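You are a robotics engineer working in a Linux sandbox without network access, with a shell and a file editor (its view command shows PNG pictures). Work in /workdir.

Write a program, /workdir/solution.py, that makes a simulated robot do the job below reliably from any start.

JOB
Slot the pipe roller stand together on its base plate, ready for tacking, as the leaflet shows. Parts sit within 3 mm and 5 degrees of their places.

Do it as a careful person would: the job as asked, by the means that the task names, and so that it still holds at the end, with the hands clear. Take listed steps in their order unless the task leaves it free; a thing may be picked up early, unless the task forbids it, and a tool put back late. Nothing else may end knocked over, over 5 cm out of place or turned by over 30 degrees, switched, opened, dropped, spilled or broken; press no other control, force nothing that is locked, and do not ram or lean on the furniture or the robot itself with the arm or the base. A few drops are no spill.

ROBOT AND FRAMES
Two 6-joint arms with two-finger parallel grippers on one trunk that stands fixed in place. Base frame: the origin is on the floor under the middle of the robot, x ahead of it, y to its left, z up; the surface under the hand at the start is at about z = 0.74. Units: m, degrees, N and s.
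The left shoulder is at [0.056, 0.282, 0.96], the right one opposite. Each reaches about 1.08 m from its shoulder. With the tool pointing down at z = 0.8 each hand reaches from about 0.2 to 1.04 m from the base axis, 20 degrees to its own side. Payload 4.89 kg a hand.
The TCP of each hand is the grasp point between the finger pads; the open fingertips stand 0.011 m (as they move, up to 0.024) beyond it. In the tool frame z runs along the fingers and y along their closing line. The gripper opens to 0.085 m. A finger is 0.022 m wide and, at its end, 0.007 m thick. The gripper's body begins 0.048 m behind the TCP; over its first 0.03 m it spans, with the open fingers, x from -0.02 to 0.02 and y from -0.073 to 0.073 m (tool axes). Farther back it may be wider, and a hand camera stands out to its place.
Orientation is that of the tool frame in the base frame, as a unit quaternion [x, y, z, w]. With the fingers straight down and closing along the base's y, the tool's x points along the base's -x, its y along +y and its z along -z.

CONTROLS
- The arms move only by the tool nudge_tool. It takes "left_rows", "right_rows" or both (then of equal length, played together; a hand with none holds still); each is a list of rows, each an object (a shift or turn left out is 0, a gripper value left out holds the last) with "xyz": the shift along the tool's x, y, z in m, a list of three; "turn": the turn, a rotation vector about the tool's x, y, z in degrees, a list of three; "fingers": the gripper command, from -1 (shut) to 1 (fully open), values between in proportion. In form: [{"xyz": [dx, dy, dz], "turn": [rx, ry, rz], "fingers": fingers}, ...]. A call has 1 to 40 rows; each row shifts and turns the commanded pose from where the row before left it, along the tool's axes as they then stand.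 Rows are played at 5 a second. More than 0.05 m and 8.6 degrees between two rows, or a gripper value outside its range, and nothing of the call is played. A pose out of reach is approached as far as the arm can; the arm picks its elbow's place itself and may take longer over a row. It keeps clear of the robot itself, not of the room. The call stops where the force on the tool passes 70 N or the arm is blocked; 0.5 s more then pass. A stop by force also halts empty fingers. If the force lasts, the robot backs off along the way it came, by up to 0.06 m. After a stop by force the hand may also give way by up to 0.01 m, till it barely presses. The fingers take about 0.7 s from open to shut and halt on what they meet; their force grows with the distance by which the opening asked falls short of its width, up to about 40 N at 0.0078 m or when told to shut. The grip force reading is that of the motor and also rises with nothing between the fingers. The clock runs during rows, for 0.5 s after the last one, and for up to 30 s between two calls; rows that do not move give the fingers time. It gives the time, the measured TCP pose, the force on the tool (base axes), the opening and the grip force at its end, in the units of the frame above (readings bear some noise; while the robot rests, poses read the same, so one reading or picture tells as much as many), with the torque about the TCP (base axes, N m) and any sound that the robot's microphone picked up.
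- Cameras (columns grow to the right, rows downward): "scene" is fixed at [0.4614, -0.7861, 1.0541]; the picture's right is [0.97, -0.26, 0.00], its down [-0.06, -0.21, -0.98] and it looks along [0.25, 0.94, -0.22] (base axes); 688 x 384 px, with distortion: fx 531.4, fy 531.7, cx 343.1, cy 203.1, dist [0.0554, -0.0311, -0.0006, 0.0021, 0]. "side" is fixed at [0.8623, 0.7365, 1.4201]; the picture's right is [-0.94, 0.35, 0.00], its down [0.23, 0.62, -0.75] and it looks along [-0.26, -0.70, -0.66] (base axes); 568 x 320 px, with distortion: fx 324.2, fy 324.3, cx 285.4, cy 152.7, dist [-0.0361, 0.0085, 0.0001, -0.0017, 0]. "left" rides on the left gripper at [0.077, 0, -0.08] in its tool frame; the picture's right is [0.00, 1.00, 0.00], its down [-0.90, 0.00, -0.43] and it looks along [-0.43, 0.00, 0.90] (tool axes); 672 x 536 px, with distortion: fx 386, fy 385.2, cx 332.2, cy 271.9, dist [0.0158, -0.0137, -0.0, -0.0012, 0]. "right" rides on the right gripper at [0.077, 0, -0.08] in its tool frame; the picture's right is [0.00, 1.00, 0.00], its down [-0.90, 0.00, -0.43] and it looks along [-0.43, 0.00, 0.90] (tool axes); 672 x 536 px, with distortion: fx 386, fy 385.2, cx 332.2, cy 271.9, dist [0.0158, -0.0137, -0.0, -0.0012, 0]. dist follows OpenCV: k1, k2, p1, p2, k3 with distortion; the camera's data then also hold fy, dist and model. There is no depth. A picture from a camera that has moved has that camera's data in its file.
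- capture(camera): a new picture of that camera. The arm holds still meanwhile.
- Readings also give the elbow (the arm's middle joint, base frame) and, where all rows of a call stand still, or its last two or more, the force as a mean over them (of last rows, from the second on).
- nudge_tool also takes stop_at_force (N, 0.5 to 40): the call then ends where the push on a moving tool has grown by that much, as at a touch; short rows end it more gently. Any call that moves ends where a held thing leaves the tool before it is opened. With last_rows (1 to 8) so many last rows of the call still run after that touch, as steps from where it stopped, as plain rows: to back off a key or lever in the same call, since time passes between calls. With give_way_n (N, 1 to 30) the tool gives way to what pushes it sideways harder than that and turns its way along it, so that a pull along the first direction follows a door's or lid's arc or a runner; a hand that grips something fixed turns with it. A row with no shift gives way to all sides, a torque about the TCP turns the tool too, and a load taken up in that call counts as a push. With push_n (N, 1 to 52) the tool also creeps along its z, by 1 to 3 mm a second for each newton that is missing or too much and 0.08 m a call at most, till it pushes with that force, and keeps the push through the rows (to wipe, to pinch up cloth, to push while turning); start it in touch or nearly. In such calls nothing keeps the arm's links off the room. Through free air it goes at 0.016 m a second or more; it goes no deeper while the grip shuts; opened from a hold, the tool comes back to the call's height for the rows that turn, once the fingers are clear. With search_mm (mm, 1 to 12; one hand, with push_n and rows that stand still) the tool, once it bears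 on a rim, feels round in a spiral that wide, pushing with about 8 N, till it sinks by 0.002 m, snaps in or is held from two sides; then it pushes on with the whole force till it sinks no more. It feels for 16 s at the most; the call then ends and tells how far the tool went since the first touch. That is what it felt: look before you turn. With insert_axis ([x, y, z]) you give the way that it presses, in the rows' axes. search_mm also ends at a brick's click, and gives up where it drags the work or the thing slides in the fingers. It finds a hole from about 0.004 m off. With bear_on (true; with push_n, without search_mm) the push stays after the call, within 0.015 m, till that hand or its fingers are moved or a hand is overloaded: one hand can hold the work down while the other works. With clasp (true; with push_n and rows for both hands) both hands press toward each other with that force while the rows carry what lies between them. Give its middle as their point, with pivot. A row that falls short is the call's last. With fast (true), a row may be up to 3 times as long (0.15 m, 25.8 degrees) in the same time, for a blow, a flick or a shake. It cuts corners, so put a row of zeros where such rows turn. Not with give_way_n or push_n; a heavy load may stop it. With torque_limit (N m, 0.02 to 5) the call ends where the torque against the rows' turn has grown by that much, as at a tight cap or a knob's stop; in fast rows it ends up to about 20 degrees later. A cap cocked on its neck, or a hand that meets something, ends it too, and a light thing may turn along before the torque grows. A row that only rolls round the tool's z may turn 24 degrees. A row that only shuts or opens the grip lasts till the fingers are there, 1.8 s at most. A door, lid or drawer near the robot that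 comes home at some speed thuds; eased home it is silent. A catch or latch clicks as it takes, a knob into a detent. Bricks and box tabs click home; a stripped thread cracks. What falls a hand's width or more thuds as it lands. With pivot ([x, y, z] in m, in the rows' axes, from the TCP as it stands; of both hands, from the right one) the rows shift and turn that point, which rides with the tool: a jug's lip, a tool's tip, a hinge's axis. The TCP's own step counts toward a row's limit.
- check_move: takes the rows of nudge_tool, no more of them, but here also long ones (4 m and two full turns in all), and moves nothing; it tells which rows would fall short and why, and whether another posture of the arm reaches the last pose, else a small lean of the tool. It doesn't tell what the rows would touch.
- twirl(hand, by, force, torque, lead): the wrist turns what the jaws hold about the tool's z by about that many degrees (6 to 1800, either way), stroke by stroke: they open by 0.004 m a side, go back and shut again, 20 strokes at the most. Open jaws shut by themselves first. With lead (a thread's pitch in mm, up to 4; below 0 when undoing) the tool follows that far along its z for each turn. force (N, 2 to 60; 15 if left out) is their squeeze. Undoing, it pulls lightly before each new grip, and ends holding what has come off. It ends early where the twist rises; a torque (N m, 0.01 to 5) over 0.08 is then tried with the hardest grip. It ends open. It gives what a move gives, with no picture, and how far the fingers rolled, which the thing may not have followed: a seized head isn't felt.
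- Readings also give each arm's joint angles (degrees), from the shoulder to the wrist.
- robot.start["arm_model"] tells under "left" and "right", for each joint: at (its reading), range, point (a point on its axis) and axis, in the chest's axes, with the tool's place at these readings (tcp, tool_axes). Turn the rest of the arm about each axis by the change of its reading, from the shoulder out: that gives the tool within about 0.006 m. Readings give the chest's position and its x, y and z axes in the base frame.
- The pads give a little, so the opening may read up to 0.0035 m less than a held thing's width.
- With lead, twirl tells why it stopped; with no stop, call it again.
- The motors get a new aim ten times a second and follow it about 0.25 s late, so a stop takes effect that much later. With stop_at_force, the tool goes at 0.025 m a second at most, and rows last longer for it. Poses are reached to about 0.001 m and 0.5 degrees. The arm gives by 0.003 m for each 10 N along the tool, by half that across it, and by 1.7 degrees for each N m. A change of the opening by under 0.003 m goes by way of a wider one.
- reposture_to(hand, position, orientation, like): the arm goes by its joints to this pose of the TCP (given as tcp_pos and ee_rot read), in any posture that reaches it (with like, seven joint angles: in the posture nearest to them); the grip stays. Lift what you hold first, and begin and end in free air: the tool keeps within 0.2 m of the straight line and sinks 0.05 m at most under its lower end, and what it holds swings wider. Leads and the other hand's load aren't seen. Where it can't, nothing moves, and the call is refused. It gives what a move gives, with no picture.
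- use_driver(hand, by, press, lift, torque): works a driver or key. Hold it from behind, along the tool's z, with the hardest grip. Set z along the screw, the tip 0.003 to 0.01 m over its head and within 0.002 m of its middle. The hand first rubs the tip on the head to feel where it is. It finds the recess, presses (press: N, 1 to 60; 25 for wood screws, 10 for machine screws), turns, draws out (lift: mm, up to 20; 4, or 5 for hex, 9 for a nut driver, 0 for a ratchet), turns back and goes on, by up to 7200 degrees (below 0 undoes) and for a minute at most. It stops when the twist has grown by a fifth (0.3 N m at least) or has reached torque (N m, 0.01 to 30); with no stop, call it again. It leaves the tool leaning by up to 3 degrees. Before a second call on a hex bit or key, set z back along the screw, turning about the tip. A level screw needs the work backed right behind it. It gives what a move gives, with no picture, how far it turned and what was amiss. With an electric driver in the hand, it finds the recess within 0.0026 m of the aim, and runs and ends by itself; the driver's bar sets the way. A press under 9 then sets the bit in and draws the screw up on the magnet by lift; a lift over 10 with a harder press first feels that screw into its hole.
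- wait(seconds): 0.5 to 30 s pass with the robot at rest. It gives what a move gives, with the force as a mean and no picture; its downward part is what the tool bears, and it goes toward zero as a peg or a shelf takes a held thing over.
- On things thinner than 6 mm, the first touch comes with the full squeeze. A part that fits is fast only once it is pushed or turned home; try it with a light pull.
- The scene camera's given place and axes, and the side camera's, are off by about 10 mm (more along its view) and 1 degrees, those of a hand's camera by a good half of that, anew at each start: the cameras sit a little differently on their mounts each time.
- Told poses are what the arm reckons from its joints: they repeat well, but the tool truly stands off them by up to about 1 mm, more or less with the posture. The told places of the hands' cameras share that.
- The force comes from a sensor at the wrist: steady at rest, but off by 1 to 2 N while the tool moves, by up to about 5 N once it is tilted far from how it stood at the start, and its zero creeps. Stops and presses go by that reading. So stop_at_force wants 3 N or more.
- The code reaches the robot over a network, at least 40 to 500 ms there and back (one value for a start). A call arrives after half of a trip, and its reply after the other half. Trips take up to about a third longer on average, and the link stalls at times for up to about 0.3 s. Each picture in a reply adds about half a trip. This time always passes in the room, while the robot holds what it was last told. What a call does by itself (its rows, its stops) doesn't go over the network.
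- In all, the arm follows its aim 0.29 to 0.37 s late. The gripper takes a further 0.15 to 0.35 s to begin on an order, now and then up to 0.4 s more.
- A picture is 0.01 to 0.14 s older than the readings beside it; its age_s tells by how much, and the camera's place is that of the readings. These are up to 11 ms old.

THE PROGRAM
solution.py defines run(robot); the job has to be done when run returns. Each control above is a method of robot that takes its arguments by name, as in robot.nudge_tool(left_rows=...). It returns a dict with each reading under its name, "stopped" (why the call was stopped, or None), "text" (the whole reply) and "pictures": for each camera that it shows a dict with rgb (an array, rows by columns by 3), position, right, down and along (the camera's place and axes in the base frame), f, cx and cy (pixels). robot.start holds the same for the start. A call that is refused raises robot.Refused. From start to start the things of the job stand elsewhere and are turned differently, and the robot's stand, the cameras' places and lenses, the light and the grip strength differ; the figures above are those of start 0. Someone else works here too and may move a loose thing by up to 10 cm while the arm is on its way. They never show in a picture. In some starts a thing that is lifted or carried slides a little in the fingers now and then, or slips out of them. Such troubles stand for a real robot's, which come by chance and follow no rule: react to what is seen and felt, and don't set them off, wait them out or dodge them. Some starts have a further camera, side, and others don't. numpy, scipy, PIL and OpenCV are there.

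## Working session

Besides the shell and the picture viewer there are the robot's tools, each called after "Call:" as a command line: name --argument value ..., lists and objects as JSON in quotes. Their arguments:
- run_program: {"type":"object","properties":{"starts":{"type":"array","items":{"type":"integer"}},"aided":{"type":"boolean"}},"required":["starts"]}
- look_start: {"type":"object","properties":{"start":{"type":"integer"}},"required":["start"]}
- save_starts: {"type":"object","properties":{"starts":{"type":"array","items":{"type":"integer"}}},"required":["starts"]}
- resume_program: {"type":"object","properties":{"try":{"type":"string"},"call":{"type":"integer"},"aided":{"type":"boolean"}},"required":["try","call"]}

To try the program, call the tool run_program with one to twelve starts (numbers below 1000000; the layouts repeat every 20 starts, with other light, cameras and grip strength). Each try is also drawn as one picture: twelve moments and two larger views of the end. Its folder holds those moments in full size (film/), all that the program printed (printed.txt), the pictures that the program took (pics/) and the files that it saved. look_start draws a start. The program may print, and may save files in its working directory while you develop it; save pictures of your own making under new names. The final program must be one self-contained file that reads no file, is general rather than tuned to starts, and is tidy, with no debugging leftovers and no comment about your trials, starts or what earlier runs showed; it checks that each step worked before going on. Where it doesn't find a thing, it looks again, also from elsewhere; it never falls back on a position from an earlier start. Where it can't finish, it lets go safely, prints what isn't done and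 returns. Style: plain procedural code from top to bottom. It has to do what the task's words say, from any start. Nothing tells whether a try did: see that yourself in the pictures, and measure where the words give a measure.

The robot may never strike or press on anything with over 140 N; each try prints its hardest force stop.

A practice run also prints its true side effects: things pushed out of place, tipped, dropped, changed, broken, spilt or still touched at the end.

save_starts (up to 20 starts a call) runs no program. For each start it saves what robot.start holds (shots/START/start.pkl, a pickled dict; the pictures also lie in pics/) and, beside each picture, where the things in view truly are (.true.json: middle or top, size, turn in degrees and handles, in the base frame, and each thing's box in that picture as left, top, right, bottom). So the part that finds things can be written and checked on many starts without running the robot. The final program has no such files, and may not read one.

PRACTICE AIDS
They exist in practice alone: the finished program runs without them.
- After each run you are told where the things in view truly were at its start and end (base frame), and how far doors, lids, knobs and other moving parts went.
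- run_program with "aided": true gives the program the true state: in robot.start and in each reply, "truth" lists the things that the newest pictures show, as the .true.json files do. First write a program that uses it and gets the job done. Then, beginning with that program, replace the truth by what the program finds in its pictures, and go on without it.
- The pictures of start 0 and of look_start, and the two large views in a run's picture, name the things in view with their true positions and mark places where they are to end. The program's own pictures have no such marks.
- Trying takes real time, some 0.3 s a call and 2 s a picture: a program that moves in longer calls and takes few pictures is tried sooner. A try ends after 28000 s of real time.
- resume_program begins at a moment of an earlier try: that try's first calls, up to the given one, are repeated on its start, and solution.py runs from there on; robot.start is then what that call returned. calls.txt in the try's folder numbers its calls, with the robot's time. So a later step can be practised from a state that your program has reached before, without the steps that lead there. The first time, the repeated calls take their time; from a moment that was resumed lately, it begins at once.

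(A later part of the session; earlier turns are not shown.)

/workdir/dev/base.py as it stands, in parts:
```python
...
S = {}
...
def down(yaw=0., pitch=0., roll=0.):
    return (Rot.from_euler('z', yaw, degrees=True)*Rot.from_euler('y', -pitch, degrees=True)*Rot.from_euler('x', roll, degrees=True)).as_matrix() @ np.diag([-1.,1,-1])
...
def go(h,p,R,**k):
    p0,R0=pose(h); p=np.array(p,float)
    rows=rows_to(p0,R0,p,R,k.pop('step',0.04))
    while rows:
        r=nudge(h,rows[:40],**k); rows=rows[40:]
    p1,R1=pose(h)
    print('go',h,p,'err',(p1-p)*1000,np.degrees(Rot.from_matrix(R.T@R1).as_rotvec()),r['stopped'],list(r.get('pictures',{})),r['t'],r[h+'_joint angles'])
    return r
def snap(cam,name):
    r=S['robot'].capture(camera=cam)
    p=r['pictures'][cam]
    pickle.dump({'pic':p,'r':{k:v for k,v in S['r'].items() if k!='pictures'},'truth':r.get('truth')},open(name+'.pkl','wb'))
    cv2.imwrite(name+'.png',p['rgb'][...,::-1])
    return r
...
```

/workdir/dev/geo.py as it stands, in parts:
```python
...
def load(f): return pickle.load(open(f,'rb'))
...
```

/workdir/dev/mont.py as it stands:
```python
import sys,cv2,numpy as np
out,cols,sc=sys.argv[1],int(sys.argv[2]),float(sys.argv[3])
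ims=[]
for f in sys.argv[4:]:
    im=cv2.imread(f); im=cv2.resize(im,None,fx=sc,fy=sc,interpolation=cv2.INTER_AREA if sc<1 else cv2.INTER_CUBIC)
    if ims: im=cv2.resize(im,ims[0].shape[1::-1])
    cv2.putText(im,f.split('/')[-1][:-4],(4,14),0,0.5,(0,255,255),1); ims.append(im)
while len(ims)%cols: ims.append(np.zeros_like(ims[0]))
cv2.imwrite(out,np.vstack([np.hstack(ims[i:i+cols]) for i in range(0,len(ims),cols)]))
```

View /tmp/a.png

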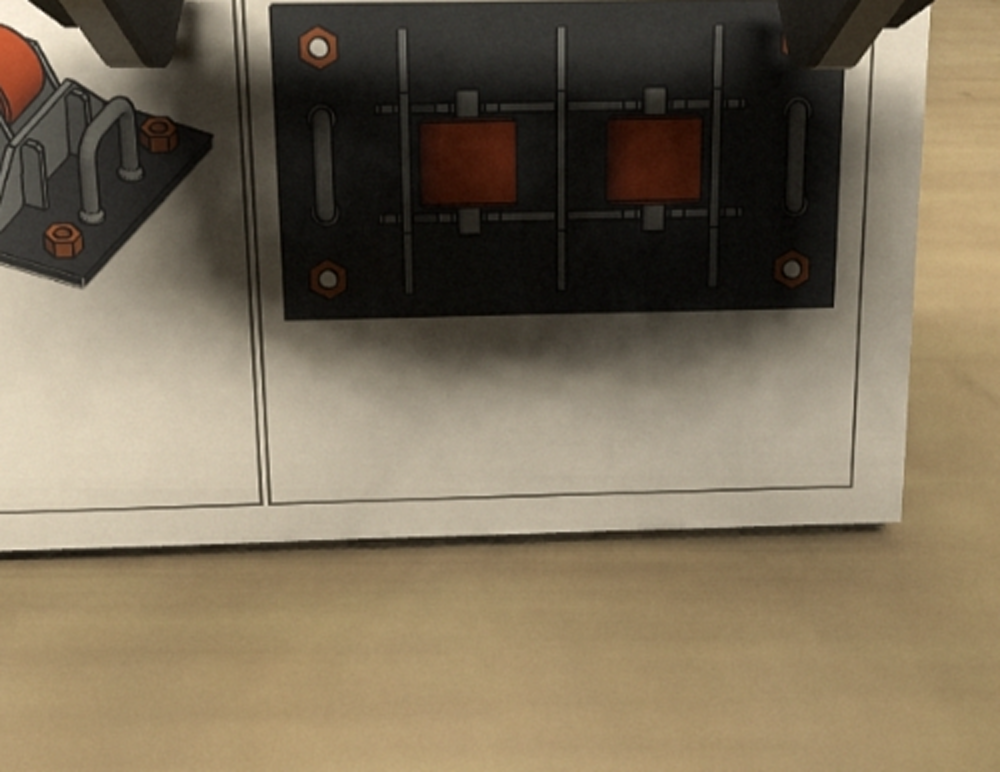

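```bash
cd /workdir; cat dev/base.py > solution.py; cat >> solution.py <<'EOF'
def run(robot):
    S['robot']=robot; S['r']=robot.start
    t=[t for t in robot.start['truth'] if 'plate' in t['name']][0]
    P=np.array(t['centre']); P[2]=0.748
    for h,o,s in [('left','right',1),('right','left',-1)]:
        go(o,[0.5,-0.4*s,1.05],down())
        c=P+[-0.03,0.02*s,0.19]
        i=0
        for d,yaw,pitch,roll in [((0,0,0),0,0,0),((0,0,0),-65,0,0),((0,0,0),-130,0,0),((0,0,0),-20,0,0),((0,0,0),65,0,0),((0,0,0),130,0,0),((0,0,0),20,0,0),
              ((0,0.1,0),0,0,0),((0,-0.08,0),0,0,0),((-0.1,0,0),0,0,0),((0,0,0.1),0,0,0),((-0.03,0,-0.07),0,0,0),((0.02,0,0),0,-22,0),((-0.1,0,-0.03),0,20,0),((0,-0.06,0),0,0,25),((0,0.06,0),0,0,-25)]:
            go(h,c+d,down(yaw,pitch,roll)); S['r']=robot.wait(seconds=0.5); snap(h,'%s%02d'%(h,i)); i+=1
        go(h,[0.5,0.4*s,1.05],down())
EOF
```

```text
(no output)
```

Call:
run_program --starts '[0,3,9]' --aided true

```text
start 0: the program ran to its end; ended at 122 s after 100 calls; force stops 0; side effects: none; picture: runs/006_start0/film.png
truly, at the start (base frame, m): slotted base plate middle [0.669, 0.126, 0.744], turned 17.0 degrees; cross web middle [0.626, 0.35, 0.775], turned -90.0 degrees; cross web middle [0.668, 0.35, 0.775], turned -90.0 degrees; cross web middle [0.71, 0.35, 0.775], turned -90.0 degrees; notched side cheek middle [0.752, 0.35, 0.787], turned -90.0 degrees; notched side cheek middle [0.794, 0.35, 0.787], turned -90.0 degrees; orange roller middle [0.77, -0.199, 0.777], turned -90.0 degrees; loop handle middle [0.655, -0.175, 0.779], turned -90.0 degrees; orange roller middle [0.77, -0.309, 0.777], turned -90.0 degrees; loop handle middle [0.655, -0.23, 0.779], turned -90.0 degrees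; coppered weld nut middle [0.757, -0.073, 0.747], turned -86.0 degrees; coppered weld nut middle [0.674, -0.023, 0.747], turned -108.0 degrees; coppered weld nut middle [0.584, -0.056, 0.747], turned 146.0 degrees; coppered weld nut middle [0.551, -0.16, 0.747], turned -69.0 degrees
truly, at the end (base frame, m): slotted base plate middle [0.669, 0.126, 0.744], turned 17.0 degrees; cross web middle [0.626, 0.35, 0.775], turned -90.0 degrees; cross web middle [0.668, 0.35, 0.775], turned -90.0 degrees; cross web middle [0.71, 0.35, 0.775], turned -90.0 degrees; notched side cheek middle [0.752, 0.35, 0.787], turned -90.0 degrees; notched side cheek middle [0.794, 0.35, 0.787], turned -90.0 degrees; orange roller middle [0.77, -0.199, 0.777], turned -90.0 degrees; loop handle middle [0.655, -0.175, 0.779], turned -90.0 degrees; orange roller middle [0.77, -0.309, 0.777], turned -90.0 degrees; loop handle middle [0.655, -0.23, 0.779], turned -90.0 degrees; coppered weld nut middle [0.757, -0.073, 0.747], turned -86.0 degrees; coppered weld nut middle [0.674, -0.023, 0.747], turned -108.0 degrees; coppered weld nut middle [0.584, -0.056, 0.747], turned 146.0 degrees; coppered weld nut middle [0.551, -0.16, 0.747], turned -69.0 degrees
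, -2.5]
go left [0.5  0.4  1.05] err [ 0.1 -0.4 -0.3] [ 0.3438 -0.2292 -0.1146] None [] 60.3 [-15.3, -8.5, 0.0, 111.6, 103.2, 89.6, -15.2]
go left [0.5  0.4  1.05] err [-0.5  0.6 -0.1] [-0.4584  0.3438 -0.1146] None [] 61.3 [-15.0, -8.3, 0.0, 111.4, 102.8, 90.5, -14.9]
go right [0.639 0.106 0.938] err [-0.7 -0.8 -0.5] [0.1146 0.1146 0.    ] None [] 64.8 [32.4, 42.9, 0.0, 60.7, 103.4, 90.0, 32.4]
go right [0.639 0.106 0.938] err [ 0.4 -0.6 -0.6] [ 0.      0.     -0.0049] None [] 68.6 [32.3, 42.9, 0.0, 60.6, 103.5, 90.0, 97.3]
go right [0.639 0.106 0.938] err [0.3 0.2 0.8] [ 0.1039  0.0484 -0.0546] None [] 72.4 [32.4, 42.9, 0.0, 60.4, 103.3, 89.9, 162.3]
go right [0.639 0.106 0.938] err [-0.4  0.4 -0.7] [ 0.1128 -0.0199  0.1487] None [] 77.3 [32.4, 43.0, 0.0, 60.4, 103.4, 90.0, 52.6]
go right [0.639 0.106 0.938] err [0.  0.5 0.8] [0.     0.     0.3212] None [] 81.5 [32.4, 42.9, 0.0, 60.4, 103.4, 90.0, -32.3]
go right [0.639 0.106 0.938] err [-0.2  0.3 -0.5] [ 0.      0.     -0.2016] None [] 85.3 [32.4, 43.0, 0.0, 60.4, 103.4, 90.0, -97.8]
go right [0.639 0.106 0.938] err [-0.3  0.4 -0.5] [ 0.1328 -0.093  -0.3944] None [] 90.1 [32.5, 43.0, 0.0, 60.6, 103.6, 90.1, 12.1]
go right [0.639 0.206 0.938] err [-0.4  0.1 -0.4] [0.2292 0.     0.2292] None [] 92.7 [38.2, 55.7, 0.0, 37.1, 92.7, 90.2, 38.4]
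go right [0.639 0.026 0.938] err [ 0.2 -0.3  0.4] [ 0.     -0.1146  0.1146] None [] 95.7 [27.0, 35.5, 0.0, 73.1, 108.7, 90.1, 27.1]
go right [0.539 0.106 0.938] err [ 0.5 -0.3  0.6] [-0.2292  0.      0.1146] None [] 98.5 [36.7, 32.9, 0.0, 77.5, 110.5, 89.8, 36.9]
go right [0.639 0.106 1.038] err [-0.9  0.4 -0.3] [0.2292 0.2292 0.1146] None [] 101.3 [32.5, 41.1, 0.0, 48.9, 89.7, 90.0, 32.6]
go right [0.609 0.106 0.868] err [ 1.3  0.  -0.2] [-0.1146 -0.3438 -0.3438] None [] 104.3 [33.6, 43.1, 0.0, 71.1, 114.5, 90.1, 33.2]
go right [0.659 0.106 0.938] err [0.2 0.1 0. ] [ 0.1125 -0.3242  0.0219] None [] 106.8 [28.5, 60.8, 0.0, 24.9, 66.4, 79.9, 26.7]
go right [0.539 0.106 0.908] err [0.1 0.5 0. ] [-0.0199  0.077  -0.1128] None [] 110.0 [41.3, 31.2, 0.0, 91.9, 138.4, 103.0, 39.4]
go right [0.639 0.046 0.938] err [-0.2 -0.8  0.9] [-0.07   -0.2238 -0.0496] None [] 112.9 [20.8, 31.6, 0.0, 85.9, 127.1, 66.8, 22.9]
go right [0.639 0.166 0.938] err [ 0.2 -4.  -0.6] [-1.9308  0.0744  0.3356] None [] 116.6 [40.8, 72.2, 0.0, 3.4, 60.0, 107.3, 43.5]
go right [ 0.5  -0.4   1.05] err [ 0.7 -0.1 -0.3] [-0.3438 -0.2292 -0.2292] None [] 121.8 [-15.2, -8.4, 0.0, 111.5, 103.2, 89.7, -15.4]

start 3: the program ran to its end; ended at 117 s after 100 calls; force stops 0; side effects: none; picture: runs/006_start3/film.png
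truly, at the start (base frame, m): slotted base plate middle [0.701, 0.067, 0.744], turned -98.0 degrees; cross web middle [0.676, 0.35, 0.775], turned -90.0 degrees; cross web middle [0.718, 0.35, 0.775], turned -90.0 degrees; cross web middle [0.76, 0.35, 0.775], turned -90.0 degrees; notched side cheek middle [0.802, 0.35, 0.787], turned -90.0 degrees; notched side cheek middle [0.844, 0.35, 0.787], turned -90.0 degrees; orange roller middle [0.82, -0.199, 0.777], turned -90.0 degrees; loop handle middle [0.705, -0.175, 0.779], turned -90.0 degrees; orange roller middle [0.82, -0.309, 0.777], turned -90.0 degrees; loop handle middle [0.705, -0.23, 0.779], turned -90.0 degrees; coppered weld nut middle [0.556, -0.268, 0.747], turned 131.0 degrees; coppered weld nut middle [0.812, -0.446, 0.747], turned 138.0 degrees; coppered weld nut middle [0.83, -0.127, 0.747], turned -31.0 degrees; coppered weld nut middle [0.898, -0.28, 0.747], turned -153.0 degrees
truly, at the end (base frame, m): slotted base plate middle [0.701, 0.067, 0.744], turned -98.0 degrees; cross web middle [0.676, 0.35, 0.775], turned -90.0 degrees; cross web middle [0.718, 0.35, 0.775], turned -90.0 degrees; cross web middle [0.76, 0.35, 0.775], turned -90.0 degrees; notched side cheek middle [0.802, 0.35, 0.787], turned -90.0 degrees; notched side cheek middle [0.844, 0.35, 0.787], turned -90.0 degrees; orange roller middle [0.82, -0.199, 0.777], turned -90.0 degrees; loop handle middle [0.705, -0.175, 0.779], turned -90.0 degrees; orange roller middle [0.82, -0.309, 0.777], turned -90.0 degrees; loop handle middle [0.705, -0.23, 0.779], turned -90.0 degrees; coppered weld nut middle [0.556, -0.268, 0.747], turned 131.0 degrees; coppered weld nut middle [0.812, -0.446, 0.747], turned 138.0 degrees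; coppered weld nut middle [0.83, -0.127, 0.747], turned -31.0 degrees; coppered weld nut middle [0.898, -0.28, 0.747], turned -153.0 degrees
 [0.5  0.4  1.05] err [-0.9  0.3 -1.4] [ 0.3438  0.     -0.1146] None [] 57.8 [-15.4, -8.5, 0.0, 111.7, 103.1, 89.6, -15.3]
go left [0.5  0.4  1.05] err [ 0.5 -0.4  0.2] [ 0.1146  0.     -0.1146] None [] 58.7 [-15.1, -8.4, 0.0, 111.4, 102.9, 89.9, -15.1]
go right [0.671 0.047 0.938] err [ 2.1 -1.   0.1] [ 0.1146  0.1146 -0.1146] None [] 62.1 [27.2, 41.2, 0.0, 63.5, 104.5, 90.1, 27.1]
go right [0.671 0.047 0.938] err [ 0.2 -0.4  0.3] [-0.2198 -0.1318  0.2501] None [] 65.8 [27.3, 40.8, 0.0, 64.2, 105.2, 90.1, 92.6]
go right [0.671 0.047 0.938] err [-0.3 -0.1  0.1] [ 0.1039  0.0484 -0.0546] None [] 69.6 [27.3, 40.9, 0.0, 63.9, 104.8, 89.9, 157.3]
go right [0.671 0.047 0.938] err [-0.5  0.2  0.3] [0.1327 0.0929 0.0359] None [] 74.3 [27.4, 40.9, 0.0, 63.9, 104.8, 90.0, 47.5]
go right [0.671 0.047 0.938] err [-0.5  0.3  0.6] [ 0.2199 -0.1318  0.0049] None [] 78.4 [27.4, 40.8, 0.0, 64.2, 105.1, 90.1, -37.6]
go right [0.671 0.047 0.938] err [ 0.2  0.1 -0.3] [ 0.007  -0.256  -0.0977] None [] 82.1 [27.3, 41.0, 0.0, 64.0, 105.0, 89.8, -102.8]
go right [0.671 0.047 0.938] err [ 0.2  0.1 -0.1] [ 0.3784 -0.166   0.1898] None [] 86.8 [27.4, 41.0, 0.0, 64.0, 105.1, 90.3, 7.7]
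go right [0.671 0.147 0.938] err [-0.1  0.6 -0.5] [ 0.      0.1146 -0.1146] None [] 89.5 [33.6, 51.7, 0.0, 44.6, 96.3, 90.0, 33.6]
go right [ 0.671 -0.033  0.938] err [-0.3 -0.8 -1.1] [-0.2292  0.1146 -0.1146] None [] 92.4 [21.6, 34.5, 0.0, 75.1, 109.6, 89.8, 21.4]
go right [0.571 0.047 0.938] err [0.6 0.3 0.1] [ 0.      0.     -0.1146] None [] 95.1 [31.3, 30.5, 0.0, 81.3, 111.9, 90.1, 31.2]
go right [0.671 0.047 1.038] err [-0.9 -1.2  0.1] [0.     0.1146 0.3438] None [] 97.8 [27.3, 38.4, 0.0, 53.4, 91.8, 89.9, 27.7]
go right [0.641 0.047 0.868] err [1.3 0.9 0.5] [-0.3438  0.     -0.1146] None [] 100.7 [28.3, 41.3, 0.0, 74.3, 115.8, 89.7, 28.2]
go right [0.691 0.047 0.938] err [0.  0.7 0.7] [ 0.0219 -0.5494 -0.1125] None [] 103.2 [24.1, 58.5, 0.0, 29.3, 67.9, 81.4, 22.4]
go right [0.571 0.047 0.908] err [-0.4 -0.1 -0.6] [-0.1128 -0.1487  0.0199] None [] 106.3 [35.3, 28.6, 0.0, 96.9, 142.2, 101.4, 33.6]
go right [ 0.671 -0.013  0.938] err [-0.4  0.2  0.9] [-0.07   -0.2486  0.0623] None [] 109.0 [15.3, 31.1, 0.0, 85.9, 124.3, 66.0, 17.0]
go right [0.671 0.107 0.938] err [-0.1  0.5 -0.7] [ 0.1819  0.1989 -0.1615] None [] 112.2 [37.1, 63.8, 0.0, 20.9, 68.8, 109.8, 39.7]
go right [ 0.5  -0.4   1.05] err [-0.9 -0.1 -0.7] [-0.3438 -0.1146  0.1146] None [] 117.1 [-15.4, -8.6, 0.0, 111.7, 103.2, 89.5, -15.4]

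start 9: the program ran to its end; ended at 129 s after 100 calls; force stops 0; side effects: none; picture: runs/006_start9/film.png
truly, at the start (base frame, m): slotted base plate middle [0.704, 0.007, 0.744], turned -17.0 degrees; cross web middle [0.626, 0.3, 0.775], turned -90.0 degrees; cross web middle [0.668, 0.3, 0.775], turned -90.0 degrees; cross web middle [0.71, 0.3, 0.775], turned -90.0 degrees; notched side cheek middle [0.752, 0.3, 0.787], turned -90.0 degrees; notched side cheek middle [0.794, 0.3, 0.787], turned -90.0 degrees; orange roller middle [0.77, -0.249, 0.777], turned -90.0 degrees; loop handle middle [0.655, -0.225, 0.779], turned -90.0 degrees; orange roller middle [0.77, -0.359, 0.777], turned -90.0 degrees; loop handle middle [0.655, -0.28, 0.779], turned -90.0 degrees; coppered weld nut middle [0.82, -0.476, 0.747], turned -33.0 degrees; coppered weld nut middle [0.787, 0.036, 0.755], turned -37.0 degrees; coppered weld nut middle [0.766, -0.091, 0.755], turned 155.0 degrees; coppered weld nut middle [0.952, -0.294, 0.747], turned -172.0 degrees
truly, at the end (base frame, m): slotted base plate middle [0.704, 0.007, 0.744], turned -17.0 degrees; cross web middle [0.626, 0.3, 0.775], turned -90.0 degrees; cross web middle [0.668, 0.3, 0.775], turned -90.0 degrees; cross web middle [0.71, 0.3, 0.775], turned -90.0 degrees; notched side cheek middle [0.752, 0.3, 0.787], turned -90.0 degrees; notched side cheek middle [0.794, 0.3, 0.787], turned -90.0 degrees; orange roller middle [0.77, -0.249, 0.777], turned -90.0 degrees; loop handle middle [0.655, -0.225, 0.779], turned -90.0 degrees; orange roller middle [0.77, -0.359, 0.777], turned -90.0 degrees; loop handle middle [0.655, -0.28, 0.779], turned -90.0 degrees; coppered weld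 nut middle [0.82, -0.476, 0.747], turned -33.0 degrees; coppered weld nut middle [0.787, 0.036, 0.755], turned -37.0 degrees; coppered weld nut middle [0.766, -0.091, 0.755], turned 155.0 degrees; coppered weld nut middle [0.952, -0.294, 0.747], turned -172.0 degrees
0.     0.2292] None [] 64.0 [-15.4, -8.4, 0.0, 111.4, 102.9, 89.5, -15.6]
go left [0.5  0.4  1.05] err [ 0.5  0.6 -0.1] [-0.3438  0.3438  0.2292] None [] 65.0 [-14.9, -8.2, 0.0, 111.3, 102.9, 90.5, -15.1]
go right [ 0.674 -0.013  0.938] err [ 2.1 -0.9  2.3] [0.     0.     0.4584] None [] 69.0 [22.9, 36.4, 0.0, 71.4, 107.9, 90.0, 23.3]
go right [ 0.674 -0.013  0.938] err [ 0.  -0.1 -0.5] [ 0.      0.     -0.3212] None [] 72.9 [23.0, 36.4, 0.0, 71.8, 108.2, 90.0, 87.7]
go right [ 0.674 -0.013  0.938] err [-0.6  0.7 -1.4] [ 0.1039  0.0484 -0.0546] None [] 77.9 [23.1, 36.4, 0.0, 72.0, 108.3, 89.9, 153.0]
go right [ 0.674 -0.013  0.938] err [ 0.1 -0.3  0.1] [-0.0199 -0.1129  0.2816] None [] 82.9 [23.1, 36.3, 0.0, 71.9, 108.2, 90.1, 43.4]
go right [ 0.674 -0.013  0.938] err [ 0.2 -0.3  0.1] [ 0.0615 -0.0966 -0.1883] None [] 87.2 [23.0, 36.3, 0.0, 72.0, 108.3, 89.9, -42.2]
go right [ 0.674 -0.013  0.938] err [ 0.1 -0.3  0.1] [-0.0484 -0.1039  0.0546] None [] 91.3 [23.0, 36.4, 0.0, 71.8, 108.1, 89.9, -107.0]
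go right [ 0.674 -0.013  0.938] err [ 0.3 -0.4  0.1] [ 0.0929  0.1327 -0.1487] None [] 96.2 [23.1, 36.5, 0.0, 71.6, 107.8, 90.1, 2.9]
go right [0.674 0.087 0.938] err [-0.1  0.3  0. ] [ 0.     -0.1146  0.    ] None [] 99.0 [29.9, 45.0, 0.0, 56.8, 102.0, 90.0, 29.8]
go right [ 0.674 -0.093  0.938] err [-0.4  0.   0.3] [-0.1146  0.1146  0.3438] None [] 102.2 [16.9, 30.8, 0.0, 80.8, 111.5, 89.9, 17.2]
go right [ 0.574 -0.013  0.938] err [ 0.  -0.6  0. ] [ 0.2292 -0.1146  0.    ] None [] 105.1 [26.6, 25.8, 0.0, 88.7, 114.6, 90.2, 26.6]
go right [ 0.674 -0.013  1.038] err [ 0.   0.  -0.1] [ 0.1146  0.     -0.1146] None [] 108.1 [23.1, 33.4, 0.0, 61.6, 95.0, 90.1, 23.0]
go right [ 0.644 -0.013  0.868] err [-0.2  0.3  0. ] [-0.1146 -0.1146 -0.1146] None [] 111.2 [24.0, 37.0, 0.0, 82.0, 119.1, 89.9, 24.0]
go right [ 0.694 -0.013  0.938] err [ 0.5  0.1 -0.1] [-0.1781  0.1477  0.3157] None [] 114.1 [20.0, 52.3, 0.0, 41.0, 72.4, 82.5, 19.0]
go right [ 0.574 -0.013  0.908] err [-0.2 -1.1 -0.1] [ 0.1128 -0.0359 -0.0199] None [] 117.5 [30.3, 24.1, 0.0, 104.0, 145.6, 100.0, 28.7]
go right [ 0.674 -0.073  0.938] err [0.  0.7 0.1] [-0.4307  0.1864 -0.311 ] None [] 120.6 [10.0, 28.4, 0.0, 89.8, 122.8, 65.0, 10.7]
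go right [0.674 0.047 0.938] err [ 0.1 -0.7  0.3] [ 0.1819 -0.1989  0.1615] None [] 124.2 [33.6, 52.8, 0.0, 42.3, 80.6, 110.8, 36.3]
go right [ 0.5  -0.4   1.05] err [-0.1  0.1 -1. ] [-0.2292 -0.1146  0.2292] None [] 128.9 [-15.2, -8.5, 0.0, 111.6, 103.2, 89.7, -15.0]
```

```bash
cd /workdir/dev; python3 -c "
from geo import *
import glob
for s in range(0,20,2):
    d=load(f'../shots/{s}/start.pkl')
    for h in ['left','right']:
        p=d['pictures'][h]; R=Rot.from_quat(d[h+'_ee_rot']).as_matrix()
        print(s,h,R.T@(p['position']-d[h+'_tcp_pos']),R.T@p['along'],p['f'],p['cx'],p['cy'],p['dist'])
for s in [0,3,9]:
  for h in ['left','right']:
    o=[]
    for f in sorted(glob.glob(f'../runs/006_start{s}/{h}*.pkl')):
        d=load(f);p=d['pic'];R=Rot.from_quat(d['r'][h+'_ee_rot']).as_matrix()
        o.append(np.r_[R.T@(p['position']-d['r'][h+'_tcp_pos'])*1000,R.T@p['along'],R.T@p['right']])
    print(s,h,np.mean(o,0),np.std(o,0)[:4])
"; cd ../runs/006_start9;  python3 ../../dev/mont.py /tmp/a.png 4 0.6 left0[0-7].png right1[0-3].png
```

```text
0 left [ 0.0772 -0.0004 -0.0804] [-0.4311 -0.0001  0.9024] 386.0 332.2 271.9 [ 0.0158 -0.0137 -0.     -0.0012  0.    ]
0 right [ 0.0768 -0.0006 -0.08  ] [-0.4304 -0.0005  0.9027] 386.0 332.2 271.9 [ 0.0158 -0.0137 -0.     -0.0012  0.    ]
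2 left [ 0.0773  0.     -0.0803] [-0.4291 -0.001   0.9033] 386.0 332.2 271.9 [ 0.0158 -0.0137 -0.     -0.0012  0.    ]
2 right [ 0.0776 -0.0008 -0.0799] [-0.4303  0.0001  0.9027] 386.0 332.2 271.9 [ 0.0158 -0.0137 -0.     -0.0012  0.    ]
4 left [ 0.0772  0.0001 -0.0803] [-0.4304  0.0016  0.9026] 386.0 332.2 271.9 [ 0.0158 -0.0137 -0.     -0.0012  0.    ]
4 right [ 0.0764  0.0006 -0.0802] [-0.4292  0.0013  0.9032] 386.0 332.2 271.9 [ 0.0158 -0.0137 -0.     -0.0012  0.    ]
6 left [ 0.077  -0.0002 -0.0803] [-0.4316 -0.0008  0.902 ] 386.0 332.2 271.9 [ 0.0158 -0.0137 -0.     -0.0012  0.    ]
6 right [ 0.0765 -0.0006 -0.0798] [-0.4309  0.      0.9024] 386.0 332.2 271.9 [ 0.0158 -0.0137 -0.     -0.0012  0.    ]
8 left [ 0.0772 -0.0001 -0.0803] [-0.4311  0.0002  0.9023] 386.0 332.2 271.9 [ 0.0158 -0.0137 -0.     -0.0012  0.    ]
8 right [ 0.0772  0.0001 -0.0797] [-0.4311 -0.0003  0.9023] 386.0 332.2 271.9 [ 0.0158 -0.0137 -0.     -0.0012  0.    ]
10 left [ 0.0771  0.0001 -0.0802] [-0.4306 -0.0003  0.9025] 386.0 332.2 271.9 [ 0.0158 -0.0137 -0.     -0.0012  0.    ]
10 right [ 0.0765  0.0009 -0.0799] [-0.4307 -0.0001  0.9025] 386.0 332.2 271.9 [ 0.0158 -0.0137 -0.     -0.0012  0.    ]
12 left [ 0.0767 -0.0001 -0.0805] [-0.4299 -0.0001  0.9028] 386.0 332.2 271.9 [ 0.0158 -0.0137 -0.     -0.0012  0.    ]
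12 right [ 0.0763 -0.0004 -0.08  ] [-0.4305  0.0005  0.9025] 386.0 332.2 271.9 [ 0.0158 -0.0137 -0.     -0.0012  0.    ]
14 left [ 0.0769  0.0002 -0.0802] [-0.4308  0.0006  0.9024] 386.0 332.2 271.9 [ 0.0158 -0.0137 -0.     -0.0012  0.    ]
14 right [ 0.0762  0.0005 -0.0799] [-0.4307  0.0004  0.9026] 386.0 332.2 271.9 [ 0.0158 -0.0137 -0.     -0.0012  0.    ]
16 left [ 0.0771 -0.0002 -0.0801] [-0.4302 -0.0005  0.9027] 386.0 332.2 271.9 [ 0.0158 -0.0137 -0.     -0.0012  0.    ]
16 right [ 0.077  -0.0004 -0.0798] [-0.4296 -0.0009  0.903 ] 386.0 332.2 271.9 [ 0.0158 -0.0137 -0.     -0.0012  0.    ]
18 left [ 0.0765  0.     -0.0805] [-0.4308  0.0011  0.9024] 386.0 332.2 271.9 [ 0.0158 -0.0137 -0.     -0.0012  0.    ]
18 right [ 0.0762  0.0003 -0.0798] [-0.4311  0.0004  0.9023] 386.0 332.2 271.9 [ 0.0158 -0.0137 -0.     -0.0012  0.    ]
0 left [ 76.9303  -0.2526 -80.349   -0.4305   0.0002   0.9026  -0.0002   1.      -0.0003] [0.2061 0.1513 0.1399 0.0007]
0 right [ 76.8905  -0.5321 -79.8968  -0.4304   0.       0.9026  -0.0002   1.      -0.0001] [0.3409 0.3636 0.1758 0.0007]
3 left [ 77.0097   0.1229 -80.3697  -0.4316  -0.0014   0.9021  -0.0019   1.       0.0007] [0.187  0.1869 0.1688 0.0015]
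3 right [ 77.3841   0.1805 -79.9713  -0.4316  -0.0007   0.9021  -0.0016   1.       0.    ] [0.4458 0.4034 0.1631 0.0014]
9 left [ 76.931    0.1815 -80.394   -0.4293   0.0015   0.9031   0.0027   1.      -0.0005] [0.1705 0.1787 0.1466 0.001 ]
9 right [ 76.8073   0.4772 -79.9285  -0.4293   0.0015   0.9031   0.0025   1.      -0.0004] [0.2964 0.2955 0.1476 0.0011]
```

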